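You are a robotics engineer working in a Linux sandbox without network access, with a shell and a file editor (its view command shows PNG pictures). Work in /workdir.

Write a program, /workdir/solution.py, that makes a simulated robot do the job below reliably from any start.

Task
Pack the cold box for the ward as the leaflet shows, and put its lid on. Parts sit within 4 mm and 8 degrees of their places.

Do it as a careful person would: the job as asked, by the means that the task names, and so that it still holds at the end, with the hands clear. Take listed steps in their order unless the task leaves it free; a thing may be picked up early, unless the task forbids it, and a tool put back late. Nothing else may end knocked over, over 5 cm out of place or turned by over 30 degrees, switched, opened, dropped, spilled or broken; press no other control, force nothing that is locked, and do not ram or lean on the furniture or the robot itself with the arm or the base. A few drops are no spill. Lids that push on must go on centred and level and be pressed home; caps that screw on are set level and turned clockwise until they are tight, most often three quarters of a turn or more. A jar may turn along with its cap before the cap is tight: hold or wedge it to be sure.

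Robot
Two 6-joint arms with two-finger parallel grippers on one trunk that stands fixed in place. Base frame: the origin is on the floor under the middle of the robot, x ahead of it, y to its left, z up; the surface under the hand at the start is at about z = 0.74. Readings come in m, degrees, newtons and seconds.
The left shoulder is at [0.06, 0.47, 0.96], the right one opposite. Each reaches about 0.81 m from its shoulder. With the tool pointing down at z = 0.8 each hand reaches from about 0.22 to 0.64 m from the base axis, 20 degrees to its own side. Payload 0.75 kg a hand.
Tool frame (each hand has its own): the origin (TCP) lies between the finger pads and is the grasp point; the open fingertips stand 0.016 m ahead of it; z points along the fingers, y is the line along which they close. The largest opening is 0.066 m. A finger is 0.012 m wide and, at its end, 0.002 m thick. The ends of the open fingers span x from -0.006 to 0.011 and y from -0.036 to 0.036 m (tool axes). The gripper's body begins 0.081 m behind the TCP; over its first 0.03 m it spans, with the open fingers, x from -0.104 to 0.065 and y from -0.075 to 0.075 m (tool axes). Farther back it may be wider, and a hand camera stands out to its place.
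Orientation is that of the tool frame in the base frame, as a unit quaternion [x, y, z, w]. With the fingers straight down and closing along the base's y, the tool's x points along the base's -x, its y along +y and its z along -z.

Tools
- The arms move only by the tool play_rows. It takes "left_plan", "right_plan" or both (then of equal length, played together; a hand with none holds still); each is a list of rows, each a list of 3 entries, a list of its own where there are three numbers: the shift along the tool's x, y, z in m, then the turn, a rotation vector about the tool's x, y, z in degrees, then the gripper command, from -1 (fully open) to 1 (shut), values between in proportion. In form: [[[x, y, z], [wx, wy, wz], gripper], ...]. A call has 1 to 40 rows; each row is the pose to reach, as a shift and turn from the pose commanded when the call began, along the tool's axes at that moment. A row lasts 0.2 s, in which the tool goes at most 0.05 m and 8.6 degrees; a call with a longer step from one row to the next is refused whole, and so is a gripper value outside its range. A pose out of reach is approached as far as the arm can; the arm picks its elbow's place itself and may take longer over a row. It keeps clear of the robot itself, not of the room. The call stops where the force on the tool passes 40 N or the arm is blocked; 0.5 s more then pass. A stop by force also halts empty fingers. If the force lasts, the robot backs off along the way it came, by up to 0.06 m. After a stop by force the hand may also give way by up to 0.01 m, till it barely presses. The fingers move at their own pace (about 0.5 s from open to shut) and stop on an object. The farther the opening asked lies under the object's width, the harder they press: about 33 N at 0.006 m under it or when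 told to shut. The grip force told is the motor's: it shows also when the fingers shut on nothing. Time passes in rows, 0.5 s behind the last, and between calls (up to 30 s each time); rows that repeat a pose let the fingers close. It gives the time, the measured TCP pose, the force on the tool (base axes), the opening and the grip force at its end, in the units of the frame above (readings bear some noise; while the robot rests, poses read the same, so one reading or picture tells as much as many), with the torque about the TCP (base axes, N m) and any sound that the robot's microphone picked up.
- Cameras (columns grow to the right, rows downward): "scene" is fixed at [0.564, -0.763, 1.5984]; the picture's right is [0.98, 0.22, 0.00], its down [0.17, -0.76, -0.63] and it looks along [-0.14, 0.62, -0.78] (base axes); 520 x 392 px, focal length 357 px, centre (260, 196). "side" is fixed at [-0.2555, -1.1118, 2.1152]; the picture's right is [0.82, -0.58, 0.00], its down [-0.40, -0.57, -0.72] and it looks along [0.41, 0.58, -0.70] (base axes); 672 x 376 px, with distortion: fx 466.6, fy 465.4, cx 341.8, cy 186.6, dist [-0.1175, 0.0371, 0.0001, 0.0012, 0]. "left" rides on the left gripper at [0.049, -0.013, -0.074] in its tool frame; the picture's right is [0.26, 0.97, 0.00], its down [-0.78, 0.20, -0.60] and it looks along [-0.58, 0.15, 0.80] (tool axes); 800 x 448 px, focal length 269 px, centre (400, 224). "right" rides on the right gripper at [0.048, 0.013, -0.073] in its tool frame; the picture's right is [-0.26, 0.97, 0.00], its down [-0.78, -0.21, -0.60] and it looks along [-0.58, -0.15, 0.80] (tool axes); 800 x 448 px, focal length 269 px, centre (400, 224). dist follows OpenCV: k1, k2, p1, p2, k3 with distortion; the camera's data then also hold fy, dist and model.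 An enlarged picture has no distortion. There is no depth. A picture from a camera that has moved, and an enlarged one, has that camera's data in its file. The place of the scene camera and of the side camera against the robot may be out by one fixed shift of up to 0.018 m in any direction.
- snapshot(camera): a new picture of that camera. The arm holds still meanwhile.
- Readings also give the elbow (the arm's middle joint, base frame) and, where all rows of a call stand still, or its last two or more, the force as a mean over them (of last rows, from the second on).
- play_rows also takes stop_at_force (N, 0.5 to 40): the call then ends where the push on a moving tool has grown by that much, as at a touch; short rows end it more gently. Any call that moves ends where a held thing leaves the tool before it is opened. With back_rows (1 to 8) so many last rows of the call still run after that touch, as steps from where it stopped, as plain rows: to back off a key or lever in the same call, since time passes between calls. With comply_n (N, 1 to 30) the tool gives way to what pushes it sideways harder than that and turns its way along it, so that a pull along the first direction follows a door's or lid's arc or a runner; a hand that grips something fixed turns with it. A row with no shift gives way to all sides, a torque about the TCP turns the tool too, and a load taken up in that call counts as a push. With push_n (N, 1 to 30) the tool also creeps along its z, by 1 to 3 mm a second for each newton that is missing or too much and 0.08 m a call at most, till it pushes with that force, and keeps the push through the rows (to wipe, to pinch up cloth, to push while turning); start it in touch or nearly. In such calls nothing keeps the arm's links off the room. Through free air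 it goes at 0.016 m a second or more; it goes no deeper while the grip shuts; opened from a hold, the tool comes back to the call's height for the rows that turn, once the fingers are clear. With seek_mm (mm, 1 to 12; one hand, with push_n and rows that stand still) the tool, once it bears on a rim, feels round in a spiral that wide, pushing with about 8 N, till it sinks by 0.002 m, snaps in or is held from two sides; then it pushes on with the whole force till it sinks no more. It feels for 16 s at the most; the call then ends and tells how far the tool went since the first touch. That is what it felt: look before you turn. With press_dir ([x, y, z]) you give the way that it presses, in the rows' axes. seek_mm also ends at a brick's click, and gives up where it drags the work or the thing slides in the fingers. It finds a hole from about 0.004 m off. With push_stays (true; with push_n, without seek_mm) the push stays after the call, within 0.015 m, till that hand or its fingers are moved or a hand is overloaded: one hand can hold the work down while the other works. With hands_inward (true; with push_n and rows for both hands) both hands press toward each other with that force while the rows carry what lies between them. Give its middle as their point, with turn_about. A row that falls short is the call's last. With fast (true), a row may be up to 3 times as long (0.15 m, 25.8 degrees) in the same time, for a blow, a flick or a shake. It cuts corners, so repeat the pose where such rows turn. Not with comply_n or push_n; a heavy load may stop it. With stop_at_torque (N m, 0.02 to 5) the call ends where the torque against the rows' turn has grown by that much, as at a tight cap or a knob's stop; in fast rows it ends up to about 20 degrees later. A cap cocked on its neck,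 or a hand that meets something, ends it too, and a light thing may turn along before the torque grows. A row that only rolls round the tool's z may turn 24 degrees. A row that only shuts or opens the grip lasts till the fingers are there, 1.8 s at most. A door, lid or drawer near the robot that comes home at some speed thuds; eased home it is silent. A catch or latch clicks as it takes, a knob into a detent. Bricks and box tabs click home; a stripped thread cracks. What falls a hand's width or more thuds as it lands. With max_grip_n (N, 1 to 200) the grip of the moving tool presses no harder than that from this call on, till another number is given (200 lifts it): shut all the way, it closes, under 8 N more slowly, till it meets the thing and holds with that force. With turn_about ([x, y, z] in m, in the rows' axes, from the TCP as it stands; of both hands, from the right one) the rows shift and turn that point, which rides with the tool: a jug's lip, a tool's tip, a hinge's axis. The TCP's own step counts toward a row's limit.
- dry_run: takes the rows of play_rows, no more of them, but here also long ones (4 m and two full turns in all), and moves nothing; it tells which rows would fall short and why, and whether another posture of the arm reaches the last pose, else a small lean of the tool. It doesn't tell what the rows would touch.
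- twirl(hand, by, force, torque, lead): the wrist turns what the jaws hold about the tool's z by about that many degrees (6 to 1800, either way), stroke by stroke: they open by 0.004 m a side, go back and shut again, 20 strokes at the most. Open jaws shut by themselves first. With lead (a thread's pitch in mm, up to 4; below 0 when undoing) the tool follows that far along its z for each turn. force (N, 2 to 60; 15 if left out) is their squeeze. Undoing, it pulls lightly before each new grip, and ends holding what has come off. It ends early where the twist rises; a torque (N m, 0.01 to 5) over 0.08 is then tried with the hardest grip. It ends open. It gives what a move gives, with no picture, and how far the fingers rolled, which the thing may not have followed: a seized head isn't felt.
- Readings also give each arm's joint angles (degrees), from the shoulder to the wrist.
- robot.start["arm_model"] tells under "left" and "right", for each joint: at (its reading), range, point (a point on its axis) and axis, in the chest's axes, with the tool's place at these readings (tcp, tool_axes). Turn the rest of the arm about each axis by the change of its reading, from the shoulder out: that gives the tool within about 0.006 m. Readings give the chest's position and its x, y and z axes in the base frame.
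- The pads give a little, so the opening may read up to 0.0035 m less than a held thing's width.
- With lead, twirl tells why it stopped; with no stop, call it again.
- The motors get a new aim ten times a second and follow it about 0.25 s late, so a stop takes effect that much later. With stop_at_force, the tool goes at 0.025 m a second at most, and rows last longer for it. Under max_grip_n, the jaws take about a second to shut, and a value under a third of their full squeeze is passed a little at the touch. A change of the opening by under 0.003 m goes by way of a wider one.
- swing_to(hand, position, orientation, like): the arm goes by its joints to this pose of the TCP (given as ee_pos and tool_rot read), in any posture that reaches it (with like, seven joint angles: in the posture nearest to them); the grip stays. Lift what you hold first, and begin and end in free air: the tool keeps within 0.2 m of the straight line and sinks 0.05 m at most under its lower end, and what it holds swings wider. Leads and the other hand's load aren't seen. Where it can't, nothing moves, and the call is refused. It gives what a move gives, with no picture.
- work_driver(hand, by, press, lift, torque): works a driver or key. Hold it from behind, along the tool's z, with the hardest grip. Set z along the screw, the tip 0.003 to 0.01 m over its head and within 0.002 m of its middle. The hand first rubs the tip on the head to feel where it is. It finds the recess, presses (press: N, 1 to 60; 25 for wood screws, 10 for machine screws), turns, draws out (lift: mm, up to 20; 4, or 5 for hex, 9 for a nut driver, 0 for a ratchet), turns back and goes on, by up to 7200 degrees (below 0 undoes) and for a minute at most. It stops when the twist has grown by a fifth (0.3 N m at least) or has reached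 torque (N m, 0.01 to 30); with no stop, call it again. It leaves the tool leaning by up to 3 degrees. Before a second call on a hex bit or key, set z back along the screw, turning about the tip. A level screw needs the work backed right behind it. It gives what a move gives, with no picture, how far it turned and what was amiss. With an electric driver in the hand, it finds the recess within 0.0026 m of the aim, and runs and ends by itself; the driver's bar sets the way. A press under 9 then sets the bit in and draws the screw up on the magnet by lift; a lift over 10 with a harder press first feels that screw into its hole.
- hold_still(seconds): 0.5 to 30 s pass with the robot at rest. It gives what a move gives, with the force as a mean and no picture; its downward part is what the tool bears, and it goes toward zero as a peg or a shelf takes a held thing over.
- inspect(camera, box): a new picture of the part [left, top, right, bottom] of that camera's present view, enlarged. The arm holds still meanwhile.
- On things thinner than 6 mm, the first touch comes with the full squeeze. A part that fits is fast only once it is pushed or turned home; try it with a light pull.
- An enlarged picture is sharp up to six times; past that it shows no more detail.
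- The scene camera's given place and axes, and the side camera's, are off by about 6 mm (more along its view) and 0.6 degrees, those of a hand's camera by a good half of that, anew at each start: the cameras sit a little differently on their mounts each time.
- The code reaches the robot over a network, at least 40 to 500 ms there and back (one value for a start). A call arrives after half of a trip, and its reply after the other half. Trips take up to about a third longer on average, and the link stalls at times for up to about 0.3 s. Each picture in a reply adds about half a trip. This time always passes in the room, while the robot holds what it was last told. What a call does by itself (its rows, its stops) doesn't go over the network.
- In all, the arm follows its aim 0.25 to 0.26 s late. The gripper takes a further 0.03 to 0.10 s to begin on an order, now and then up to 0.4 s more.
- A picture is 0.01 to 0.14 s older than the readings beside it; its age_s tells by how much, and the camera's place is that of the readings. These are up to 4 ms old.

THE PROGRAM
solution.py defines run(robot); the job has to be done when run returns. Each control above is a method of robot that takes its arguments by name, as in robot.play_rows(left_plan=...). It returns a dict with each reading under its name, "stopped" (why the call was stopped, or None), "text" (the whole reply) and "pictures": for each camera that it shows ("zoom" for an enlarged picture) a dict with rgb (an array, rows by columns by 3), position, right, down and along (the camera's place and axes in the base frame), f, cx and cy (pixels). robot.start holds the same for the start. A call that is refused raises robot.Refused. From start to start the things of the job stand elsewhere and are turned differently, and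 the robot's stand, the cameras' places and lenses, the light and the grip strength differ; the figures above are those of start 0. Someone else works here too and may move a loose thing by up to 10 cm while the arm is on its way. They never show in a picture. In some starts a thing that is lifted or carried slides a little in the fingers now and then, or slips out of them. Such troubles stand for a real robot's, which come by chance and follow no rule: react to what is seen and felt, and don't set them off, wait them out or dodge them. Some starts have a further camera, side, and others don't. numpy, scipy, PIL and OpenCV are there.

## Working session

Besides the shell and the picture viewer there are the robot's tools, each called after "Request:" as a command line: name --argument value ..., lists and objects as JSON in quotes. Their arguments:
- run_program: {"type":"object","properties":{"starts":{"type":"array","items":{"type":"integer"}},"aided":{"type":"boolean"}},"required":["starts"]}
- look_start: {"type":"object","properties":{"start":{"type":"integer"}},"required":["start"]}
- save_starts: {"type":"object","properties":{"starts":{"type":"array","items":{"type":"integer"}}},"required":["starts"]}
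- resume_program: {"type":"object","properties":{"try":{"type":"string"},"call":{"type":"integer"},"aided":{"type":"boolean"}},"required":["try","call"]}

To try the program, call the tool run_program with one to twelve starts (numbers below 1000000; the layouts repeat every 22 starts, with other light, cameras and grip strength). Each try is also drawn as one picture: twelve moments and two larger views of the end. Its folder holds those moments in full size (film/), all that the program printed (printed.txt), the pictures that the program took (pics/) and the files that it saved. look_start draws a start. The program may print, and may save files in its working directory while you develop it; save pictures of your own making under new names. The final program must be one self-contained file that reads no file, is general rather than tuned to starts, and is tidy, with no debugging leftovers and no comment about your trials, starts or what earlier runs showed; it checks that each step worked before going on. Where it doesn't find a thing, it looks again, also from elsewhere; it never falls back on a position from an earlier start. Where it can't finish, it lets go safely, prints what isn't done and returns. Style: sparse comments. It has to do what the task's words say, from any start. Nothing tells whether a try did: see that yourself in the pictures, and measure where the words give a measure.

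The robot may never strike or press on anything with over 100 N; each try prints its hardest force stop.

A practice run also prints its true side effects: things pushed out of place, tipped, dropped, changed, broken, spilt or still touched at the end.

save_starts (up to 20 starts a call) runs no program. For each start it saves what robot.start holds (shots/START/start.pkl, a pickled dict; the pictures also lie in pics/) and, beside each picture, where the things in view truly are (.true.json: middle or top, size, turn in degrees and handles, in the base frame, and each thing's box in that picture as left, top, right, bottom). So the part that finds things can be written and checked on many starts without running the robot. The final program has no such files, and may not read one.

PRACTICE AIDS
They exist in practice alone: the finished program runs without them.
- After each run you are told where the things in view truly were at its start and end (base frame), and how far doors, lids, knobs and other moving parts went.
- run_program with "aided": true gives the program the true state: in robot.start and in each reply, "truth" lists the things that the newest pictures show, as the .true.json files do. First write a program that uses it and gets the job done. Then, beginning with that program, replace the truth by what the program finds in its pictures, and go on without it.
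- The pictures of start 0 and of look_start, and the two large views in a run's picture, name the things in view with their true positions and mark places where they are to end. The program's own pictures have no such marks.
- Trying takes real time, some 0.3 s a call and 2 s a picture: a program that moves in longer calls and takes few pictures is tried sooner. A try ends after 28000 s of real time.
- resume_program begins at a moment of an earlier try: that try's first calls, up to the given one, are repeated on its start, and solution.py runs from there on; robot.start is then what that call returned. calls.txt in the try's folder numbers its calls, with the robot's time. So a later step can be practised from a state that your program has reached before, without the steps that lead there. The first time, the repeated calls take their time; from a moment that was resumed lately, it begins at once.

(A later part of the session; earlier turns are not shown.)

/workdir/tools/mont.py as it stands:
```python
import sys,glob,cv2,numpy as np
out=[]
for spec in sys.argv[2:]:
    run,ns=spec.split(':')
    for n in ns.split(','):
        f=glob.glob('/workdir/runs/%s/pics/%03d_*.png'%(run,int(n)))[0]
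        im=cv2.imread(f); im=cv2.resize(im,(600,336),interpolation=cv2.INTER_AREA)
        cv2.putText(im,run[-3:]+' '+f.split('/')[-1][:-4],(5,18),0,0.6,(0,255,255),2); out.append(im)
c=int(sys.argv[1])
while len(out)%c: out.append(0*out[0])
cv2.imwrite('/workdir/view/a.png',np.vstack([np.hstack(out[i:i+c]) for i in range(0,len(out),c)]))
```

Request:
run_program --starts '[286,287,288,289,290,291,292,293,294,295,296,297]' --aided false

```text
start 286: the program ran to its end; ended at 428 s after 223 calls; force stops 0; side effects: none; picture: runs/027_start286/film.png
truly, at the start (base frame, m): cold box middle [0.468, -0.058, 0.79], turned -177.0 degrees; vial insert middle [0.568, 0.215, 0.782], turned -90.0 degrees; insulin vial middle [0.43, 0.161, 0.775], turned 93.0 degrees; insulin vial middle [0.555, 0.117, 0.775], turned 173.0 degrees; insulin vial middle [0.624, 0.361, 0.769], turned -68.0 degrees; temperature logger middle [0.545, 0.071, 0.77], turned 64.0 degrees; cool pack middle [0.505, -0.375, 0.783], turned -90.0 degrees; cool pack middle [0.505, -0.532, 0.777], turned 80.0 degrees; cold box lid middle [0.53, -0.269, 0.769], turned 0.0 degrees; cold dose board middle [0.525, 0.185, 0.749], turned -90.0 degrees; cool pack board middle [0.525, -0.325, 0.743], turned -90.0 degrees
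truly, at the end (base frame, m): cold box middle [0.343, -0.04, 0.79], turned -165.0 degrees; vial insert middle [0.344, -0.04, 0.792], turned -166.0 degrees; insulin vial middle [0.366, -0.003, 0.793], turned 48.0 degrees; insulin vial middle [0.381, -0.062, 0.793], turned 170.0 degrees; insulin vial middle [0.323, -0.076, 0.793], turned -128.0 degrees; cool pack middle [0.268, -0.057, 0.793], turned -165.0 degrees; cool pack middle [0.42, -0.018, 0.793], turned -165.0 degrees; cold box lid middle [0.344, -0.041, 0.855], turned 15.0 degrees; cool pack board middle [0.525, -0.325, 0.743], turned -90.0 degrees
The cold box is packed and closed.

start 287: the program ran to its end; ended at 448 s after 252 calls; force stops 0; side effects: none; picture: runs/027_start287/film.png
truly, at the start (base frame, m): cold box middle [0.485, -0.086, 0.79], turned -173.0 degrees; vial insert middle [0.568, 0.215, 0.782], turned -90.0 degrees; insulin vial middle [0.614, 0.417, 0.769], turned 5.0 degrees; insulin vial middle [0.549, 0.069, 0.769], turned -83.0 degrees; insulin vial middle [0.364, 0.257, 0.769], turned 137.0 degrees; temperature logger middle [0.468, 0.061, 0.77], turned -69.0 degrees; cool pack middle [0.536, -0.551, 0.777], turned -49.0 degrees; cool pack middle [0.344, -0.282, 0.777], turned 165.0 degrees; cold box lid middle [0.53, -0.269, 0.769], turned 0.0 degrees; cold dose board middle [0.525, 0.185, 0.749], turned -90.0 degrees; cool pack board middle [0.525, -0.325, 0.743], turned -90.0 degrees
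truly, at the end (base frame, m): cold box middle [0.348, -0.007, 0.79], turned -144.0 degrees; vial insert middle [0.348, -0.008, 0.792], turned -144.0 degrees; insulin vial middle [0.355, 0.033, 0.793], turned -50.0 degrees; insulin vial middle [0.34, -0.05, 0.793], turned -101.0 degrees; insulin vial middle [0.39, -0.015, 0.793], turned -178.0 degrees; temperature logger middle [0.306, -0.002, 0.794], turned -145.0 degrees; cool pack middle [0.286, -0.053, 0.793], turned 36.0 degrees; cool pack middle [0.413, 0.039, 0.793], turned 36.0 degrees; cold box lid middle [0.349, -0.007, 0.855], turned 36.0 degrees; cool pack board middle [0.525, -0.325, 0.743], turned -90.0 degrees
The cold box is packed and closed.

start 288: the program ran to its end; ended at 521 s after 271 calls; force stops 0; side effects: none; picture: runs/027_start288/film.png
truly, at the start (base frame, m): cold box middle [0.529, 0.055, 0.79], turned -89.0 degrees; vial insert middle [0.592, 0.326, 0.782], turned -9.0 degrees; insulin vial middle [0.335, 0.384, 0.769], turned 129.0 degrees; insulin vial middle [0.609, 0.202, 0.775], turned -49.0 degrees; insulin vial middle [0.376, -0.02, 0.769], turned -83.0 degrees; temperature logger middle [0.405, 0.04, 0.77], turned 38.0 degrees; cool pack middle [0.489, -0.43, 0.777], turned 126.0 degrees; cool pack middle [0.588, -0.352, 0.783], turned -7.0 degrees; cold box lid middle [0.53, -0.169, 0.769], turned 0.0 degrees; cool pack board middle [0.525, -0.225, 0.743], turned -90.0 degrees; cold dose board middle [0.525, 0.285, 0.749], turned -90.0 degrees
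truly, at the end (base frame, m): cold box middle [0.311, 0.008, 0.79], turned -101.0 degrees; vial insert middle [0.31, 0.007, 0.792], turned -101.0 degrees; insulin vial middle [0.345, 0.03, 0.793], turned -25.0 degrees; insulin vial middle [0.285, 0.042, 0.793], turned -131.0 degrees; temperature logger middle [0.274, -0.016, 0.794], turned 79.0 degrees; cool pack middle [0.297, -0.069, 0.793], turned -101.0 degrees; cool pack middle [0.329, 0.085, 0.793], turned 79.0 degrees; cold box lid middle [0.31, 0.007, 0.855], turned 79.0 degrees; cold dose board middle [0.525, 0.285, 0.749], turned -90.0 degrees; cool pack board middle [0.525, -0.225, 0.743], turned -90.0 degrees
The cold box is packed and closed.

start 289: the program ran to its end; ended at 508 s after 291 calls; force stops 0; side effects: none; picture: runs/027_start289/film.png
truly, at the start (base frame, m): cold box middle [0.575, 0.1, 0.79], turned -90.0 degrees; vial insert middle [0.647, 0.494, 0.776], turned 174.0 degrees; insulin vial middle [0.415, 0.403, 0.755], turned 83.0 degrees; insulin vial middle [0.421, 0.303, 0.769], turned 133.0 degrees; insulin vial middle [0.541, 0.252, 0.775], turned -155.0 degrees; temperature logger middle [0.447, 0.108, 0.77], turned 132.0 degrees; cool pack middle [0.405, -0.079, 0.777], turned 144.0 degrees; cool pack middle [0.521, -0.28, 0.783], turned -113.0 degrees; cold box lid middle [0.58, -0.119, 0.769], turned 0.0 degrees; cool pack board middle [0.575, -0.175, 0.743], turned -90.0 degrees; cold dose board middle [0.575, 0.335, 0.749], turned -90.0 degrees
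truly, at the end (base frame, m): cold box middle [0.305, 0.05, 0.79], turned -89.0 degrees; vial insert middle [0.304, 0.05, 0.792], turned -90.0 degrees; insulin vial middle [0.334, 0.019, 0.793], turned -165.0 degrees; insulin vial middle [0.274, 0.08, 0.793], turned 141.0 degrees; insulin vial middle [0.334, 0.08, 0.793], turned -141.0 degrees; temperature logger middle [0.274, 0.02, 0.794], turned -89.0 degrees; cool pack middle [0.307, -0.029, 0.793], turned -89.0 degrees; cool pack middle [0.305, 0.13, 0.793], turned 91.0 degrees; cold box lid middle [0.306, 0.051, 0.855], turned 91.0 degrees; cold dose board middle [0.575, 0.335, 0.749], turned -90.0 degrees
The cold box is packed and closed.

start 290: the program ran to its end; ended at 482 s after 259 calls; force stops 0; side effects: none; picture: runs/027_start290/film.png
truly, at the start (base frame, m): cold box middle [0.587, 0.051, 0.79], turned -176.0 degrees; vial insert middle [0.652, 0.267, 0.782], turned 85.0 degrees; insulin vial middle [0.459, 0.184, 0.769], turned -62.0 degrees; insulin vial middle [0.423, 0.433, 0.769], turned -125.0 degrees; insulin vial middle [0.394, 0.268, 0.769], turned 139.0 degrees; temperature logger middle [0.445, -0.014, 0.77], turned -16.0 degrees; cool pack middle [0.631, -0.235, 0.783], turned 166.0 degrees; cool pack middle [0.601, -0.429, 0.777], turned 75.0 degrees; cold box lid middle [0.464, -0.158, 0.769], turned 171.0 degrees; cool pack board middle [0.559, -0.233, 0.743], turned -90.0 degrees
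truly, at the end (base frame, m): cold box middle [0.341, 0.05, 0.79], turned -162.0 degrees; vial insert middle [0.343, 0.049, 0.792], turned -162.0 degrees; insulin vial middle [0.38, 0.031, 0.793], turned -25.0 degrees; insulin vial middle [0.362, 0.088, 0.793], turned -175.0 degrees; insulin vial middle [0.324, 0.011, 0.793], turned 109.0 degrees; temperature logger middle [0.305, 0.069, 0.794], turned -162.0 degrees; cool pack middle [0.416, 0.076, 0.793], turned -162.0 degrees; cool pack middle [0.267, 0.028, 0.793], turned 18.0 degrees; cold box lid middle [0.341, 0.049, 0.855], turned -162.0 degrees; cold dose board middle [0.589, 0.308, 0.749], turned -91.0 degrees; cool pack board middle [0.559, -0.233, 0.743], turned -90.0 degrees
The cold box is packed and closed.

start 291: the program ran to its end; ended at 593 s after 302 calls; force stops 0; side effects: none; picture: runs/027_start291/film.png
truly, at the start (base frame, m): cold box middle [0.575, 0.1, 0.79], turned -95.0 degrees; vial insert middle [0.642, 0.45, 0.781], turned 32.0 degrees; insulin vial middle [0.422, 0.382, 0.755], turned 88.0 degrees; insulin vial middle [0.432, 0.49, 0.769], turned -143.0 degrees; insulin vial middle [0.432, 0.115, 0.769], turned 126.0 degrees; temperature logger middle [0.446, 0.028, 0.77], turned 154.0 degrees; cool pack middle [0.634, -0.301, 0.783], turned 3.0 degrees; cool pack middle [0.54, -0.379, 0.777], turned -49.0 degrees; cold box lid middle [0.58, -0.119, 0.769], turned 0.0 degrees; cool pack board middle [0.575, -0.175, 0.743], turned -90.0 degrees; cold dose board middle [0.579, 0.336, 0.749], turned -88.0 degrees
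truly, at the end (base frame, m): cold box middle [0.312, 0.007, 0.79], turned -94.0 degrees; vial insert middle [0.311, 0.006, 0.792], turned -94.0 degrees; insulin vial middle [0.339, -0.026, 0.793], turned -18.0 degrees; insulin vial middle [0.343, 0.034, 0.793], turned 42.0 degrees; insulin vial middle [0.282, 0.038, 0.793], turned 118.0 degrees; temperature logger middle [0.279, -0.02, 0.794], turned 86.0 degrees; cool pack middle [0.317, 0.086, 0.793], turned 86.0 degrees; cool pack middle [0.306, -0.072, 0.793], turned 86.0 degrees; cold box lid middle [0.312, 0.006, 0.855], turned 86.0 degrees; cold dose board middle [0.579, 0.336, 0.749], turned -88.0 degrees
The cold box is packed and closed.

start 292: the program ran to its end; ended at 524 s after 276 calls; force stops 0; side effects: none; picture: runs/027_start292/film.png
truly, at the start (base frame, m): cold box middle [0.521, 0.14, 0.79], turned -178.0 degrees; vial insert middle [0.651, 0.406, 0.782], turned 66.0 degrees; insulin vial middle [0.369, 0.297, 0.769], turned 68.0 degrees; insulin vial middle [0.447, 0.318, 0.755], turned 93.0 degrees; insulin vial middle [0.676, 0.183, 0.769], turned 71.0 degrees; temperature logger middle [0.628, 0.293, 0.776], turned 10.0 degrees; cool pack middle [0.408, -0.053, 0.777], turned 150.0 degrees; cool pack middle [0.608, -0.257, 0.783], turned -115.0 degrees; cold box lid middle [0.58, -0.119, 0.769], turned 0.0 degrees; cool pack board middle [0.575, -0.175, 0.743], turned -90.0 degrees
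truly, at the end (base frame, m): cold box middle [0.358, 0.091, 0.79], turned -148.0 degrees; vial insert middle [0.357, 0.091, 0.792], turned -148.0 degrees; insulin vial middle [0.399, 0.081, 0.793], turned 42.0 degrees; insulin vial middle [0.366, 0.133, 0.793], turned 163.0 degrees; insulin vial middle [0.348, 0.05, 0.793], turned -3.0 degrees; temperature logger middle [0.317, 0.1, 0.794], turned 32.0 degrees; cool pack middle [0.427, 0.132, 0.793], turned -148.0 degrees; cool pack middle [0.29, 0.05, 0.793], turned -148.0 degrees; cold box lid middle [0.358, 0.091, 0.855], turned 32.0 degrees; cold dose board middle [0.601, 0.334, 0.749], turned -88.0 degrees
The cold box is packed and closed.

start 293: the program ran to its end; ended at 546 s after 299 calls; force stops 0; side effects: none; picture: runs/027_start293/film.png
truly, at the start (base frame, m): cold box middle [0.537, -0.058, 0.79], turned 173.0 degrees; vial insert middle [0.601, 0.289, 0.782], turned 92.0 degrees; insulin vial middle [0.473, 0.359, 0.769], turned -148.0 degrees; insulin vial middle [0.371, -0.021, 0.769], turned -92.0 degrees; insulin vial middle [0.367, 0.299, 0.755], turned 77.0 degrees; temperature logger middle [0.308, 0.215, 0.77], turned -51.0 degrees; cool pack middle [0.505, -0.375, 0.783], turned -90.0 degrees; cool pack middle [0.595, -0.563, 0.777], turned 47.0 degrees; cold box lid middle [0.519, -0.27, 0.769], turned -177.0 degrees; cold dose board middle [0.517, 0.195, 0.749], turned -95.0 degrees
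truly, at the end (base frame, m): cold box middle [0.336, -0.007, 0.79], turned 171.0 degrees; vial insert middle [0.336, -0.007, 0.792], turned 171.0 degrees; insulin vial middle [0.371, 0.017, 0.793], turned 135.0 degrees; insulin vial middle [0.362, -0.042, 0.793], turned -171.0 degrees; temperature logger middle [0.312, 0.028, 0.794], turned 171.0 degrees; cool pack middle [0.26, 0.005, 0.793], turned 171.0 degrees; cool pack middle [0.414, -0.02, 0.793], turned -9.0 degrees; cold box lid middle [0.337, -0.008, 0.855], turned 171.0 degrees; cool pack board middle [0.525, -0.325, 0.743], turned -90.0 degrees; cold dose board middle [0.517, 0.195, 0.749], turned -95.0 degrees
The cold box is packed and closed.

start 294: the program ran to its end; ended at 429 s after 259 calls; force stops 0; side effects: none; picture: runs/027_start294/film.png
truly, at the start (base frame, m): cold box middle [0.487, 0.003, 0.79], turned 87.0 degrees; vial insert middle [0.568, 0.265, 0.782], turned -90.0 degrees; insulin vial middle [0.476, 0.387, 0.769], turned -140.0 degrees; insulin vial middle [0.604, 0.114, 0.769], turned 18.0 degrees; insulin vial middle [0.64, 0.406, 0.769], turned -139.0 degrees; temperature logger middle [0.425, 0.385, 0.77], turned 14.0 degrees; cool pack middle [0.369, -0.139, 0.777], turned -176.0 degrees; cool pack middle [0.384, -0.458, 0.777], turned -21.0 degrees; cold box lid middle [0.53, -0.219, 0.769], turned 0.0 degrees; cold dose board middle [0.525, 0.235, 0.749], turned -90.0 degrees; cool pack board middle [0.525, -0.275, 0.743], turned -90.0 degrees
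truly, at the end (base frame, m): cold box middle [0.31, 0.003, 0.79], turned 90.0 degrees; vial insert middle [0.309, 0.003, 0.792], turned 89.0 degrees; insulin vial middle [0.279, 0.034, 0.793], turned -130.0 degrees; insulin vial middle [0.278, -0.027, 0.793], turned -97.0 degrees; insulin vial middle [0.338, -0.028, 0.793], turned -155.0 degrees; cool pack middle [0.312, -0.074, 0.793], turned -90.0 degrees; cool pack middle [0.309, 0.083, 0.793], turned -90.0 degrees; cold box lid middle [0.309, 0.004, 0.855], turned 90.0 degrees; cool pack board middle [0.525, -0.275, 0.743], turned -90.0 degrees; cold dose board middle [0.525, 0.235, 0.749], turned -90.0 degrees
The cold box is packed and closed.

start 295: the program ran to its end; ended at 414 s after 256 calls; force stops 0; side effects: none; picture: runs/027_start295/film.png
truly, at the start (base frame, m): cold box middle [0.556, 0.021, 0.79], turned -179.0 degrees; vial insert middle [0.673, 0.35, 0.781], turned -45.0 degrees; insulin vial middle [0.552, 0.391, 0.769], turned 14.0 degrees; insulin vial middle [0.483, 0.17, 0.769], turned -60.0 degrees; insulin vial middle [0.563, 0.167, 0.775], turned -70.0 degrees; temperature logger middle [0.422, 0.205, 0.77], turned -13.0 degrees; cool pack middle [0.636, -0.525, 0.777], turned -174.0 degrees; cool pack middle [0.446, -0.181, 0.777], turned -136.0 degrees; cold box lid middle [0.651, -0.264, 0.769], turned -85.0 degrees; cool pack board middle [0.618, -0.284, 0.743], turned -89.0 degrees
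truly, at the end (base frame, m): cold box middle [0.36, 0.003, 0.79], turned -150.0 degrees; vial insert middle [0.36, 0.003, 0.792], turned -151.0 degrees; insulin vial middle [0.371, 0.044, 0.793], turned -37.0 degrees; insulin vial middle [0.349, -0.038, 0.793], turned -100.0 degrees; temperature logger middle [0.32, 0.015, 0.794], turned 30.0 degrees; cool pack middle [0.43, 0.041, 0.793], turned -150.0 degrees; cool pack middle [0.291, -0.034, 0.793], turned -150.0 degrees; cold box lid middle [0.36, 0.003, 0.855], turned -150.0 degrees; cool pack board middle [0.618, -0.284, 0.743], turned -89.0 degrees
The cold box is packed and closed.

start 296: the program ran to its end; ended at 411 s after 267 calls; force stops 0; side effects: none; picture: runs/027_start296/film.png
truly, at the start (base frame, m): cold box middle [0.451, 0.064, 0.79], turned -2.0 degrees; vial insert middle [0.568, 0.315, 0.782], turned -90.0 degrees; insulin vial middle [0.605, 0.147, 0.769], turned 46.0 degrees; insulin vial middle [0.639, 0.492, 0.769], turned 92.0 degrees; insulin vial middle [0.463, 0.447, 0.769], turned -141.0 degrees; temperature logger middle [0.621, 0.008, 0.77], turned 70.0 degrees; cool pack middle [0.54, -0.477, 0.777], turned 164.0 degrees; cool pack middle [0.603, -0.325, 0.783], turned -103.0 degrees; cold box lid middle [0.563, -0.178, 0.769], turned -87.0 degrees; cold dose board middle [0.525, 0.285, 0.749], turned -90.0 degrees; cool pack board middle [0.525, -0.221, 0.743], turned -90.0 degrees
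truly, at the end (base frame, m): cold box middle [0.332, 0.01, 0.79], turned 15.0 degrees; vial insert middle [0.332, 0.01, 0.792], turned 15.0 degrees; insulin vial middle [0.353, 0.046, 0.793], turned 141.0 degrees; insulin vial middle [0.311, -0.027, 0.793], turned 22.0 degrees; temperature logger middle [0.368, -0.012, 0.794], turned -165.0 degrees; cool pack middle [0.256, -0.008, 0.793], turned -165.0 degrees; cool pack middle [0.406, 0.029, 0.793], turned -166.0 degrees; cold box lid middle [0.331, 0.009, 0.855], turned -165.0 degrees; cold dose board middle [0.525, 0.285, 0.749], turned -90.0 degrees; cool pack board middle [0.525, -0.221, 0.743], turned -90.0 degrees
The cold box is packed and closed.

start 297: the program ran to its end; ended at 463 s after 292 calls; force stops 0; side effects: none; picture: runs/027_start297/film.png
truly, at the start (base frame, m): cold box middle [0.41, 0.018, 0.79], turned -3.0 degrees; vial insert middle [0.65, 0.034, 0.776], turned -2.0 degrees; insulin vial middle [0.545, 0.399, 0.769], turned 153.0 degrees; insulin vial middle [0.648, -0.089, 0.769], turned -39.0 degrees; insulin vial middle [0.595, 0.191, 0.775], turned -52.0 degrees; temperature logger middle [0.377, 0.252, 0.77], turned -119.0 degrees; cool pack middle [0.502, -0.434, 0.777], turned 102.0 degrees; cool pack middle [0.576, -0.34, 0.783], turned -84.0 degrees; cold box lid middle [0.58, -0.219, 0.769], turned 0.0 degrees; cool pack board middle [0.575, -0.275, 0.743], turned -90.0 degrees; cold dose board middle [0.575, 0.235, 0.749], turned -90.0 degrees
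truly, at the end (base frame, m): cold box middle [0.31, 0.005, 0.79], turned 12.0 degrees; vial insert middle [0.311, 0.004, 0.792], turned 12.0 degrees; insulin vial middle [0.334, 0.04, 0.793], turned 96.0 degrees; insulin vial middle [0.288, -0.031, 0.793], turned -114.0 degrees; temperature logger middle [0.345, -0.018, 0.794], turned -168.0 degrees; cool pack middle [0.233, -0.01, 0.793], turned -168.0 degrees; cool pack middle [0.387, 0.021, 0.793], turned 12.0 degrees; cold box lid middle [0.311, 0.004, 0.855], turned 12.0 degrees; cool pack board middle [0.575, -0.275, 0.743], turned -90.0 degrees; cold dose board middle [0.575, 0.235, 0.749], turned -90.0 degrees
The cold box is packed and closed.
```

```bash
cd /workdir && cat > tools/lastopen.py <<'EOF'
import sys,glob,cv2,numpy as np
out=[]
for s in sys.argv[2:]:
    best=None
    for f in sorted(glob.glob('/workdir/runs/%s_start%s/pics/*.png'%(sys.argv[1],s)))[::-1][:16]:
        im=cv2.imread(f); b,g,r=im.astype(float).transpose(2,0,1)
        m=((r>170)&(r>1.35*g)&(g>1.35*b)).astype('u1'); n,_,st,c=cv2.connectedComponentsWithStats(m)
        k=[i for i in range(1,n) if st[i,4]>120]
        if len(k)>=3: best=(f,im,c[k].mean(0)); break
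    if best is None: print(s,'none'); continue
    f,im,c=best; x=int(np.clip(c[0]-200,0,400)); y=int(np.clip(c[1]-160,0,128)); im=cv2.resize(im[y:y+320,x:x+400],(320,256),interpolation=cv2.INTER_AREA)
    cv2.putText(im,s+' '+f.split('/')[-1][:-4],(5,18),0,0.55,(0,255,255),2); out.append(im)
c=min(4,len(out))
while len(out)%c: out.append(0*out[0])
cv2.imwrite('/workdir/view/a.png',np.vstack([np.hstack(out[i:i+c]) for i in range(0,len(out),c)]))
EOF
python3 tools/lastopen.py 027 286 288 293 294 295 296 297 289
```

```text
(no output)
```

View /workdir/view/a.png

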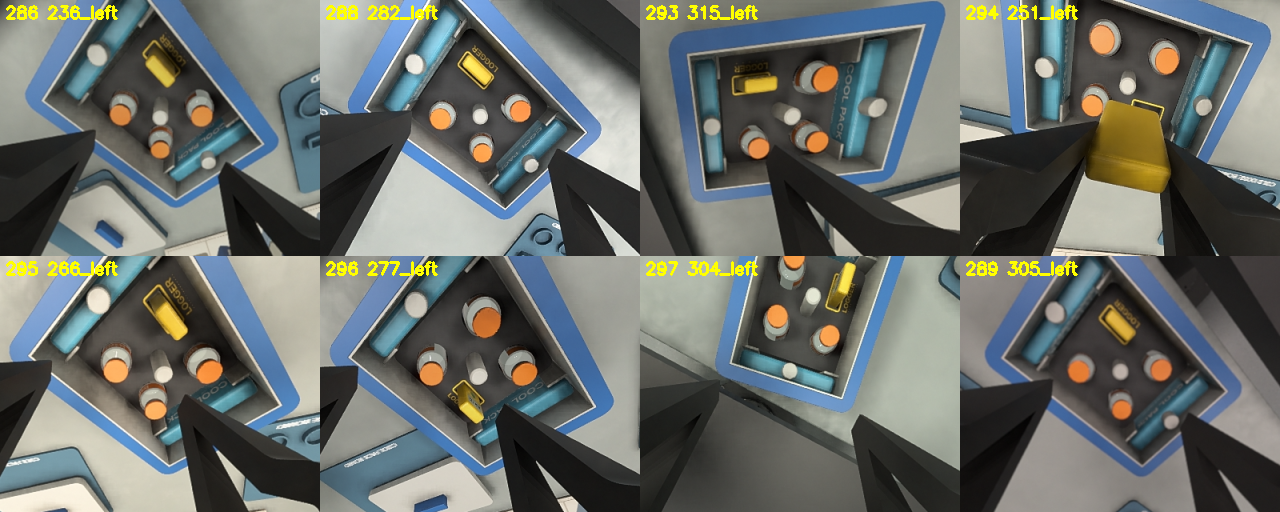

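```bash
cd /workdir && ls runs/027_start294/pics/*.png | tail -12 | xargs -n1 basename | tr '\n' ' '; n=$(ls runs/027_start294/pics/*.png | tail -9 | head -3 | xargs -n1 basename | cut -c1-3 | tr '\n' ',' | sed 's/,$//'); python3 tools/mont.py 3 027_start294:$n; python3 -c "
import cv2; im=cv2.imread('view/a.png'); cv2.imwrite('view/a.png',cv2.resize(im,None,fx=.66,fy=.66,interpolation=cv2.INTER_AREA))"
```

```text
254_left.png 256_left.png 258_left.png 265_left.png 267_left.png 269_left.png 273_right.png 278_right.png 281_left.png 283_left.png 285_left.png 292_left.png 
```

View /workdir/view/a.png

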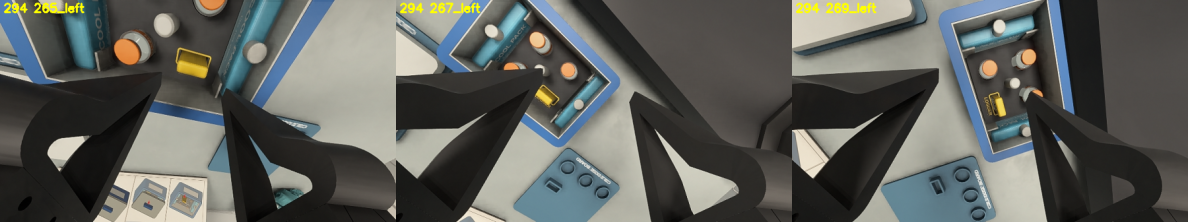

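Request:
run_program --starts '[298,299,300,301,302,303,304,305,306,307,308,309]' --aided false

```text
start 298: the program ran to its end; ended at 655 s after 336 calls; force stops 0; side effects: none; picture: runs/028_start298/film.png
truly, at the start (base frame, m): cold box middle [0.547, 0.16, 0.79], turned -95.0 degrees; vial insert middle [0.559, 0.47, 0.782], turned 74.0 degrees; insulin vial middle [0.366, 0.41, 0.769], turned 113.0 degrees; insulin vial middle [0.371, 0.214, 0.769], turned 130.0 degrees; insulin vial middle [0.396, 0.527, 0.769], turned -60.0 degrees; temperature logger middle [0.332, 0.265, 0.77], turned -168.0 degrees; cool pack middle [0.572, -0.352, 0.777], turned -51.0 degrees; cool pack middle [0.547, -0.208, 0.783], turned 97.0 degrees; cold box lid middle [0.464, -0.065, 0.769], turned 179.0 degrees; cool pack board middle [0.507, -0.14, 0.743], turned -90.0 degrees; cold dose board middle [0.525, 0.385, 0.749], turned -90.0 degrees
truly, at the end (base frame, m): cold box middle [0.422, 0.158, 0.79], turned -108.0 degrees; vial insert middle [0.421, 0.159, 0.792], turned -108.0 degrees; insulin vial middle [0.44, 0.121, 0.793], turned -7.0 degrees; insulin vial middle [0.458, 0.179, 0.793], turned 149.0 degrees; insulin vial middle [0.401, 0.196, 0.793], turned -106.0 degrees; temperature logger middle [0.383, 0.14, 0.794], turned 72.0 degrees; cool pack middle [0.396, 0.085, 0.793], turned -107.0 degrees; cool pack middle [0.448, 0.232, 0.793], turned 72.0 degrees; cold box lid middle [0.422, 0.158, 0.855], turned 72.0 degrees; cold dose board middle [0.525, 0.385, 0.749], turned -90.0 degrees
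The cold box is packed and closed.

start 299: the program ran to its end; ended at 454 s after 271 calls; force stops 0; side effects: none; picture: runs/028_start299/film.png
truly, at the start (base frame, m): cold box middle [0.525, 0.05, 0.79], turned -90.0 degrees; vial insert middle [0.593, 0.36, 0.782], turned 36.0 degrees; insulin vial middle [0.348, 0.304, 0.769], turned -174.0 degrees; insulin vial middle [0.373, 0.102, 0.769], turned 173.0 degrees; insulin vial middle [0.625, 0.197, 0.775], turned -165.0 degrees; temperature logger middle [0.38, 0.043, 0.77], turned -15.0 degrees; cool pack middle [0.461, -0.313, 0.783], turned 123.0 degrees; cool pack middle [0.56, -0.397, 0.777], turned 79.0 degrees; cold box lid middle [0.53, -0.169, 0.769], turned 0.0 degrees; cool pack board middle [0.525, -0.225, 0.743], turned -90.0 degrees; cold dose board middle [0.528, 0.287, 0.749], turned -98.0 degrees
truly, at the end (base frame, m): cold box middle [0.31, 0.014, 0.79], turned -89.0 degrees; vial insert middle [0.309, 0.014, 0.792], turned -89.0 degrees; insulin vial middle [0.338, 0.044, 0.793], turned 40.0 degrees; insulin vial middle [0.278, 0.043, 0.793], turned -154.0 degrees; insulin vial middle [0.34, -0.016, 0.793], turned -164.0 degrees; temperature logger middle [0.28, -0.017, 0.794], turned 91.0 degrees; cool pack middle [0.308, 0.093, 0.793], turned -89.0 degrees; cool pack middle [0.311, -0.063, 0.793], turned 91.0 degrees; cold box lid middle [0.311, 0.015, 0.855], turned 91.0 degrees; cold dose board middle [0.528, 0.287, 0.749], turned -98.0 degrees; cool pack board middle [0.525, -0.225, 0.743], turned -90.0 degrees
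The cold box is packed and closed.

start 300: the program ran to its end; ended at 420 s after 257 calls; force stops 0; side effects: none; picture: runs/028_start300/film.png
truly, at the start (base frame, m): cold box middle [0.527, 0.092, 0.79], turned -91.0 degrees; vial insert middle [0.583, 0.484, 0.78], turned -82.0 degrees; insulin vial middle [0.381, 0.199, 0.769], turned 51.0 degrees; insulin vial middle [0.339, 0.362, 0.769], turned -51.0 degrees; insulin vial middle [0.372, 0.298, 0.769], turned 138.0 degrees; temperature logger middle [0.638, 0.184, 0.77], turned 77.0 degrees; cool pack middle [0.445, -0.359, 0.78], turned 177.0 degrees; cool pack middle [0.596, -0.247, 0.783], turned -67.0 degrees; cold box lid middle [0.53, -0.119, 0.769], turned 0.0 degrees; cool pack board middle [0.525, -0.175, 0.743], turned -90.0 degrees; cold dose board middle [0.539, 0.353, 0.749], turned -99.0 degrees
truly, at the end (base frame, m): cold box middle [0.305, 0.012, 0.79], turned -75.0 degrees; vial insert middle [0.304, 0.012, 0.792], turned -75.0 degrees; insulin vial middle [0.325, 0.048, 0.793], turned -64.0 degrees; insulin vial middle [0.34, -0.008, 0.793], turned 161.0 degrees; insulin vial middle [0.266, 0.033, 0.793], turned 178.0 degrees; temperature logger middle [0.281, -0.023, 0.794], turned -76.0 degrees; cool pack middle [0.287, 0.089, 0.793], turned 105.0 degrees; cold box lid middle [0.304, 0.012, 0.855], turned 105.0 degrees; cold dose board middle [0.539, 0.353, 0.749], turned -99.0 degrees
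The cold box is packed and closed.

start 301: the program ran to its end; ended at 438 s after 251 calls; force stops 0; side effects: none; picture: runs/028_start301/film.png
truly, at the start (base frame, m): cold box middle [0.555, 0.016, 0.79], turned -2.0 degrees; vial insert middle [0.592, 0.397, 0.781], turned -92.0 degrees; insulin vial middle [0.42, 0.33, 0.775], turned -155.0 degrees; insulin vial middle [0.397, 0.022, 0.769], turned -131.0 degrees; insulin vial middle [0.487, 0.412, 0.769], turned 65.0 degrees; temperature logger middle [0.306, 0.342, 0.77], turned 162.0 degrees; cool pack middle [0.505, -0.275, 0.783], turned -90.0 degrees; cool pack middle [0.549, -0.43, 0.777], turned -57.0 degrees; cold box lid middle [0.53, -0.169, 0.769], turned 0.0 degrees; cold dose board middle [0.525, 0.285, 0.749], turned -90.0 degrees; cool pack board middle [0.525, -0.225, 0.743], turned -90.0 degrees
truly, at the end (base frame, m): cold box middle [0.33, 0.004, 0.79], turned 14.0 degrees; vial insert middle [0.331, 0.005, 0.792], turned 14.0 degrees; insulin vial middle [0.352, 0.041, 0.793], turned 158.0 degrees; insulin vial middle [0.294, 0.027, 0.793], turned 174.0 degrees; insulin vial middle [0.308, -0.031, 0.793], turned -7.0 degrees; temperature logger middle [0.367, -0.016, 0.794], turned 14.0 degrees; cool pack middle [0.254, -0.012, 0.793], turned -166.0 degrees; cool pack middle [0.406, 0.026, 0.793], turned 15.0 degrees; cold box lid middle [0.33, 0.005, 0.855], turned 14.0 degrees; cold dose board middle [0.525, 0.285, 0.749], turned -90.0 degrees; cool pack board middle [0.525, -0.225, 0.743], turned -90.0 degrees
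The cold box is packed and closed.

start 302: the program ran to its end; ended at 531 s after 310 calls; force stops 0; side effects: none; picture: runs/028_start302/film.png
truly, at the start (base frame, m): cold box middle [0.545, 0.021, 0.79], turned 1.0 degrees; vial insert middle [0.639, 0.347, 0.781], turned -108.0 degrees; insulin vial middle [0.376, 0.224, 0.769], turned 30.0 degrees; insulin vial middle [0.727, 0.152, 0.755], turned 93.0 degrees; insulin vial middle [0.45, -0.096, 0.769], turned -131.0 degrees; temperature logger middle [0.408, 0.338, 0.77], turned 15.0 degrees; cool pack middle [0.555, -0.325, 0.783], turned -90.0 degrees; cool pack middle [0.416, -0.4, 0.75], turned -174.0 degrees; cold box lid middle [0.58, -0.219, 0.769], turned 0.0 degrees; cool pack board middle [0.575, -0.275, 0.743], turned -90.0 degrees; cold dose board middle [0.576, 0.23, 0.749], turned -92.0 degrees
truly, at the end (base frame, m): cold box middle [0.336, 0.005, 0.79], turned 15.0 degrees; vial insert middle [0.334, 0.006, 0.792], turned 15.0 degrees; insulin vial middle [0.296, 0.028, 0.793], turned 5.0 degrees; insulin vial middle [0.355, 0.043, 0.793], turned 178.0 degrees; insulin vial middle [0.313, -0.031, 0.793], turned -133.0 degrees; temperature logger middle [0.369, -0.015, 0.794], turned 14.0 degrees; cool pack middle [0.26, -0.013, 0.793], turned -165.0 degrees; cool pack middle [0.413, 0.026, 0.793], turned 15.0 degrees; cold box lid middle [0.336, 0.004, 0.855], turned 15.0 degrees; cool pack board middle [0.575, -0.275, 0.743], turned -90.0 degrees; cold dose board middle [0.576, 0.23, 0.749], turned -92.0 degrees
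The cold box is packed and closed.

start 303: the program ran to its end; ended at 416 s after 270 calls; force stops 0; side effects: none; picture: runs/028_start303/film.png
truly, at the start (base frame, m): cold box middle [0.525, 0.024, 0.79], turned -168.0 degrees; vial insert middle [0.506, 0.423, 0.781], turned -127.0 degrees; insulin vial middle [0.315, 0.217, 0.769], turned 19.0 degrees; insulin vial middle [0.546, 0.321, 0.775], turned -54.0 degrees; insulin vial middle [0.593, 0.222, 0.775], turned -59.0 degrees; temperature logger middle [0.409, 0.209, 0.746], turned 108.0 degrees; cool pack middle [0.505, -0.275, 0.783], turned -90.0 degrees; cool pack middle [0.552, -0.407, 0.78], turned 28.0 degrees; cold box lid middle [0.53, -0.169, 0.769], turned 0.0 degrees; cool pack board middle [0.525, -0.225, 0.743], turned -90.0 degrees
truly, at the end (base frame, m): cold box middle [0.335, 0.012, 0.79], turned -166.0 degrees; vial insert middle [0.336, 0.011, 0.792], turned -166.0 degrees; insulin vial middle [0.373, -0.01, 0.793], turned -67.0 degrees; insulin vial middle [0.358, 0.047, 0.793], turned -107.0 degrees; insulin vial middle [0.314, -0.025, 0.793], turned -99.0 degrees; temperature logger middle [0.299, 0.032, 0.794], turned 14.0 degrees; cool pack middle [0.412, 0.035, 0.793], turned -166.0 degrees; cool pack middle [0.26, -0.005, 0.793], turned 14.0 degrees; cold box lid middle [0.336, 0.011, 0.855], turned 14.0 degrees; cold dose board middle [0.535, 0.305, 0.749], turned -78.0 degrees; cool pack board middle [0.525, -0.225, 0.743], turned -90.0 degrees
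The cold box is packed and closed.

start 304: the program ran to its end; ended at 462 s after 265 calls; force stops 0; side effects: none; picture: runs/028_start304/film.png
truly, at the start (base frame, m): cold box middle [0.525, 0.05, 0.79], turned -90.0 degrees; vial insert middle [0.605, 0.385, 0.782], turned -4.0 degrees; insulin vial middle [0.387, 0.385, 0.769], turned 121.0 degrees; insulin vial middle [0.587, 0.196, 0.775], turned -28.0 degrees; insulin vial middle [0.364, 0.287, 0.769], turned 9.0 degrees; temperature logger middle [0.386, -0.068, 0.77], turned -103.0 degrees; cool pack middle [0.59, -0.506, 0.777], turned 54.0 degrees; cool pack middle [0.474, -0.293, 0.783], turned 86.0 degrees; cold box lid middle [0.53, -0.169, 0.769], turned 0.0 degrees; cool pack board middle [0.525, -0.225, 0.743], turned -90.0 degrees; cold dose board middle [0.525, 0.285, 0.749], turned -90.0 degrees
truly, at the end (base frame, m): cold box middle [0.305, 0.009, 0.79], turned -89.0 degrees; vial insert middle [0.305, 0.009, 0.792], turned -88.0 degrees; insulin vial middle [0.334, 0.04, 0.793], turned -38.0 degrees; insulin vial middle [0.335, -0.019, 0.793], turned -17.0 degrees; insulin vial middle [0.274, 0.037, 0.793], turned 31.0 degrees; temperature logger middle [0.275, -0.021, 0.794], turned 92.0 degrees; cool pack middle [0.303, 0.088, 0.793], turned 91.0 degrees; cool pack middle [0.307, -0.07, 0.793], turned 91.0 degrees; cold box lid middle [0.305, 0.01, 0.855], turned 91.0 degrees; cold dose board middle [0.525, 0.285, 0.749], turned -90.0 degrees; cool pack board middle [0.525, -0.225, 0.743], turned -90.0 degrees
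The cold box is packed and closed.

start 305: the program ran to its end; ended at 1025 s after 609 calls; force stops 0; side effects: none; picture: runs/028_start305/film.png
truly, at the start (base frame, m): cold box middle [0.575, 0.0, 0.79], turned -90.0 degrees; vial insert middle [0.646, 0.314, 0.782], turned -96.0 degrees; insulin vial middle [0.368, 0.233, 0.769], turned -57.0 degrees; insulin vial middle [0.434, 0.074, 0.769], turned -54.0 degrees; insulin vial middle [0.656, 0.154, 0.775], turned -74.0 degrees; temperature logger middle [0.422, 0.264, 0.77], turned 165.0 degrees; cool pack middle [0.388, -0.099, 0.777], turned 175.0 degrees; cool pack middle [0.589, -0.477, 0.777], turned -33.0 degrees; cold box lid middle [0.58, -0.219, 0.769], turned 0.0 degrees; cold dose board middle [0.576, 0.238, 0.749], turned -84.0 degrees
truly, at the end (base frame, m): cold box middle [0.575, 0.0, 0.79], turned -90.0 degrees; vial insert middle [0.646, 0.314, 0.782], turned -96.0 degrees; insulin vial middle [0.368, 0.233, 0.769], turned -57.0 degrees; insulin vial middle [0.434, 0.074, 0.769], turned -54.0 degrees; insulin vial middle [0.656, 0.154, 0.775], turned -74.0 degrees; temperature logger middle [0.422, 0.264, 0.77], turned 165.0 degrees; cool pack middle [0.309, -0.118, 0.777], turned -174.0 degrees; cool pack middle [0.371, -0.428, 0.777], turned -31.0 degrees; cold box lid middle [0.58, -0.219, 0.769], turned 0.0 degrees; cool pack board middle [0.575, -0.275, 0.743], turned -90.0 degrees; cold dose board middle [0.576, 0.238, 0.749], turned -84.0 degrees
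Stopped: the cool pack would not go into its place. Not in place: cool pack, cool pack, vial insert, vial, vial, vial, logger, lid.

start 306: the program ran to its end; ended at 498 s after 273 calls; force stops 0; side effects: none; picture: runs/028_start306/film.png
truly, at the start (base frame, m): cold box middle [0.383, 0.155, 0.79], turned -165.0 degrees; vial insert middle [0.583, 0.504, 0.781], turned -26.0 degrees; insulin vial middle [0.654, 0.164, 0.769], turned -153.0 degrees; insulin vial middle [0.571, 0.26, 0.769], turned -137.0 degrees; insulin vial middle [0.379, 0.501, 0.769], turned 155.0 degrees; temperature logger middle [0.611, 0.048, 0.77], turned -15.0 degrees; cool pack middle [0.555, -0.224, 0.783], turned 103.0 degrees; cool pack middle [0.571, -0.344, 0.777], turned -86.0 degrees; cold box lid middle [0.53, -0.069, 0.769], turned 0.0 degrees; cold dose board middle [0.525, 0.385, 0.749], turned -90.0 degrees; cool pack board middle [0.525, -0.125, 0.743], turned -90.0 degrees
truly, at the end (base frame, m): cold box middle [0.334, 0.053, 0.79], turned -133.0 degrees; vial insert middle [0.333, 0.052, 0.792], turned -134.0 degrees; insulin vial middle [0.375, 0.053, 0.793], turned 142.0 degrees; insulin vial middle [0.332, 0.094, 0.793], turned -164.0 degrees; insulin vial middle [0.333, 0.009, 0.793], turned 4.0 degrees; temperature logger middle [0.291, 0.052, 0.794], turned -133.0 degrees; cool pack middle [0.39, 0.109, 0.793], turned 46.0 degrees; cool pack middle [0.283, -0.005, 0.793], turned -133.0 degrees; cold box lid middle [0.334, 0.053, 0.855], turned 47.0 degrees; cold dose board middle [0.525, 0.385, 0.749], turned -90.0 degrees
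The cold box is packed and closed.

start 307: the program ran to its end; ended at 527 s after 285 calls; force stops 0; side effects: none; picture: runs/028_start307/film.png
truly, at the start (base frame, m): cold box middle [0.435, 0.118, 0.79], turned 173.0 degrees; vial insert middle [0.558, 0.481, 0.779], turned 10.0 degrees; insulin vial middle [0.365, 0.448, 0.769], turned -173.0 degrees; insulin vial middle [0.586, 0.038, 0.769], turned 61.0 degrees; insulin vial middle [0.604, 0.132, 0.769], turned -153.0 degrees; temperature logger middle [0.615, 0.187, 0.77], turned -75.0 degrees; cool pack middle [0.57, -0.437, 0.777], turned -131.0 degrees; cool pack middle [0.6, -0.258, 0.783], turned -173.0 degrees; cold box lid middle [0.546, -0.082, 0.769], turned -175.0 degrees; cool pack board middle [0.517, -0.165, 0.743], turned -91.0 degrees; cold dose board middle [0.541, 0.334, 0.749], turned -92.0 degrees
truly, at the end (base frame, m): cold box middle [0.326, 0.054, 0.79], turned -158.0 degrees; vial insert middle [0.326, 0.053, 0.792], turned -158.0 degrees; insulin vial middle [0.342, 0.092, 0.793], turned 118.0 degrees; insulin vial middle [0.366, 0.036, 0.793], turned -26.0 degrees; insulin vial middle [0.308, 0.014, 0.793], turned 111.0 degrees; temperature logger middle [0.287, 0.07, 0.794], turned -158.0 degrees; cool pack middle [0.254, 0.027, 0.793], turned -158.0 degrees; cool pack middle [0.399, 0.085, 0.793], turned -158.0 degrees; cold box lid middle [0.326, 0.053, 0.855], turned -158.0 degrees; cold dose board middle [0.541, 0.334, 0.749], turned -92.0 degrees
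The cold box is packed and closed.

start 308: the program ran to its end; ended at 427 s after 238 calls; force stops 0; side effects: none; picture: runs/028_start308/film.png
truly, at the start (base frame, m): cold box middle [0.468, -0.058, 0.79], turned -177.0 degrees; vial insert middle [0.568, 0.215, 0.782], turned -90.0 degrees; insulin vial middle [0.43, 0.161, 0.775], turned 93.0 degrees; insulin vial middle [0.555, 0.117, 0.775], turned 173.0 degrees; insulin vial middle [0.624, 0.361, 0.769], turned -68.0 degrees; temperature logger middle [0.545, 0.071, 0.77], turned 64.0 degrees; cool pack middle [0.505, -0.375, 0.783], turned -90.0 degrees; cool pack middle [0.505, -0.532, 0.777], turned 80.0 degrees; cold box lid middle [0.53, -0.269, 0.769], turned 0.0 degrees; cool pack board middle [0.525, -0.325, 0.743], turned -90.0 degrees; cold dose board middle [0.525, 0.185, 0.749], turned -90.0 degrees; cold box leaflet middle [0.776, -0.018, 0.873], turned -89.0 degrees
truly, at the end (base frame, m): cold box middle [0.336, -0.036, 0.79], turned -152.0 degrees; vial insert middle [0.334, -0.036, 0.792], turned -152.0 degrees; insulin vial middle [0.347, 0.005, 0.793], turned 51.0 degrees; insulin vial middle [0.374, -0.048, 0.793], turned 169.0 degrees; insulin vial middle [0.322, -0.077, 0.793], turned -114.0 degrees; cool pack middle [0.267, -0.071, 0.793], turned -152.0 degrees; cool pack middle [0.405, 0.001, 0.793], turned -153.0 degrees; cold box lid middle [0.337, -0.037, 0.855], turned 28.0 degrees; cool pack board middle [0.525, -0.325, 0.743], turned -90.0 degrees
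The cold box is packed and closed.

start 309: the program ran to its end; ended at 348 s after 230 calls; force stops 0; side effects: none; picture: runs/028_start309/film.png
truly, at the start (base frame, m): cold box middle [0.485, -0.086, 0.79], turned -173.0 degrees; vial insert middle [0.568, 0.215, 0.782], turned -90.0 degrees; insulin vial middle [0.614, 0.417, 0.769], turned 5.0 degrees; insulin vial middle [0.549, 0.069, 0.769], turned -83.0 degrees; insulin vial middle [0.364, 0.257, 0.769], turned 137.0 degrees; temperature logger middle [0.468, 0.061, 0.77], turned -69.0 degrees; cool pack middle [0.536, -0.551, 0.777], turned -49.0 degrees; cool pack middle [0.344, -0.282, 0.777], turned 165.0 degrees; cold box lid middle [0.53, -0.269, 0.769], turned 0.0 degrees; cold dose board middle [0.525, 0.185, 0.749], turned -90.0 degrees; cool pack board middle [0.525, -0.325, 0.743], turned -90.0 degrees
truly, at the end (base frame, m): cold box middle [0.352, -0.008, 0.79], turned -144.0 degrees; vial insert middle [0.352, -0.008, 0.792], turned -145.0 degrees; insulin vial middle [0.359, 0.034, 0.793], turned -45.0 degrees; insulin vial middle [0.344, -0.05, 0.793], turned -99.0 degrees; insulin vial middle [0.394, -0.016, 0.793], turned -156.0 degrees; temperature logger middle [0.468, 0.061, 0.77], turned -69.0 degrees; cool pack middle [0.29, -0.053, 0.793], turned 36.0 degrees; cool pack middle [0.417, 0.038, 0.793], turned 36.0 degrees; cold box lid middle [0.53, -0.269, 0.769], turned 0.0 degrees; cool pack board middle [0.525, -0.325, 0.743], turned -90.0 degrees
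Stopped: the logger cannot be reached. Not in place: logger, lid.
```

Request:
save_starts --starts '[305,309,298]'

```text
shots/305: start.pkl, pics/000_scene.true.json, pics/000_right.true.json, pics/000_left.true.json, pics/000_side.true.json
shots/309: start.pkl, pics/000_scene.true.json, pics/000_right.true.json, pics/000_left.true.json, pics/000_side.true.json
shots/298: start.pkl, pics/000_scene.true.json, pics/000_right.true.json, pics/000_left.true.json, pics/000_side.true.json
```

```bash
cd /workdir; for s in 305 309; do ls runs/028_start$s/pics/*.png | xargs -n1 basename | sed 's/.png//;s/_left/L/;s/_right/R/' | head -100 | tr '\n' ' '; echo; done
```

```text
000L 000R 000_scene 000_side 005L 007L 010L 012L 015L 017R 020R 022R 025R 027R 030R 040R 043R 049R 051R 060R 066R 068R 077R 083R 086R 094R 100R 102R 111R 116R 118R 127R 132R 134R 142R 148R 150R 158R 165R 167R 175R 180R 182R 190R 195R 197R 205R 211R 213R 220R 226R 228R 236R 241R 243R 251R 256R 258R 266R 271R 273R 280R 286R 288R 295R 301R 303R 310R 319R 321R 323R 330R 332R 339R 344R 346R 354R 359R 361R 369R 375R 377R 384R 389R 392R 399R 405R 407R 415R 420R 422R 429R 434R 436R 444R 449R 451R 458R 464R 466R 
000L 000R 000_scene 000_side 005L 007L 010L 012L 015L 017R 020R 022R 025R 027R 030R 041R 044R 051R 054R 057R 060R 062R 064R 074R 077R 084R 086R 090R 092L 094R 095L 098R 099L 101R 103R 111R 115L 122L 124L 128L 130R 132L 133R 135L 138L 140L 149L 153L 158L 161L 164L 166L 168L 170L 177L 179L 185L 187L 190L 193L 195L 197L 203L 206L 211L 213L 217L 219L 221L 223L 227L 229L 231L 233L 236L 240L 242L 248L 251L 253L 255L 257L 259L 262L 264L 
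```

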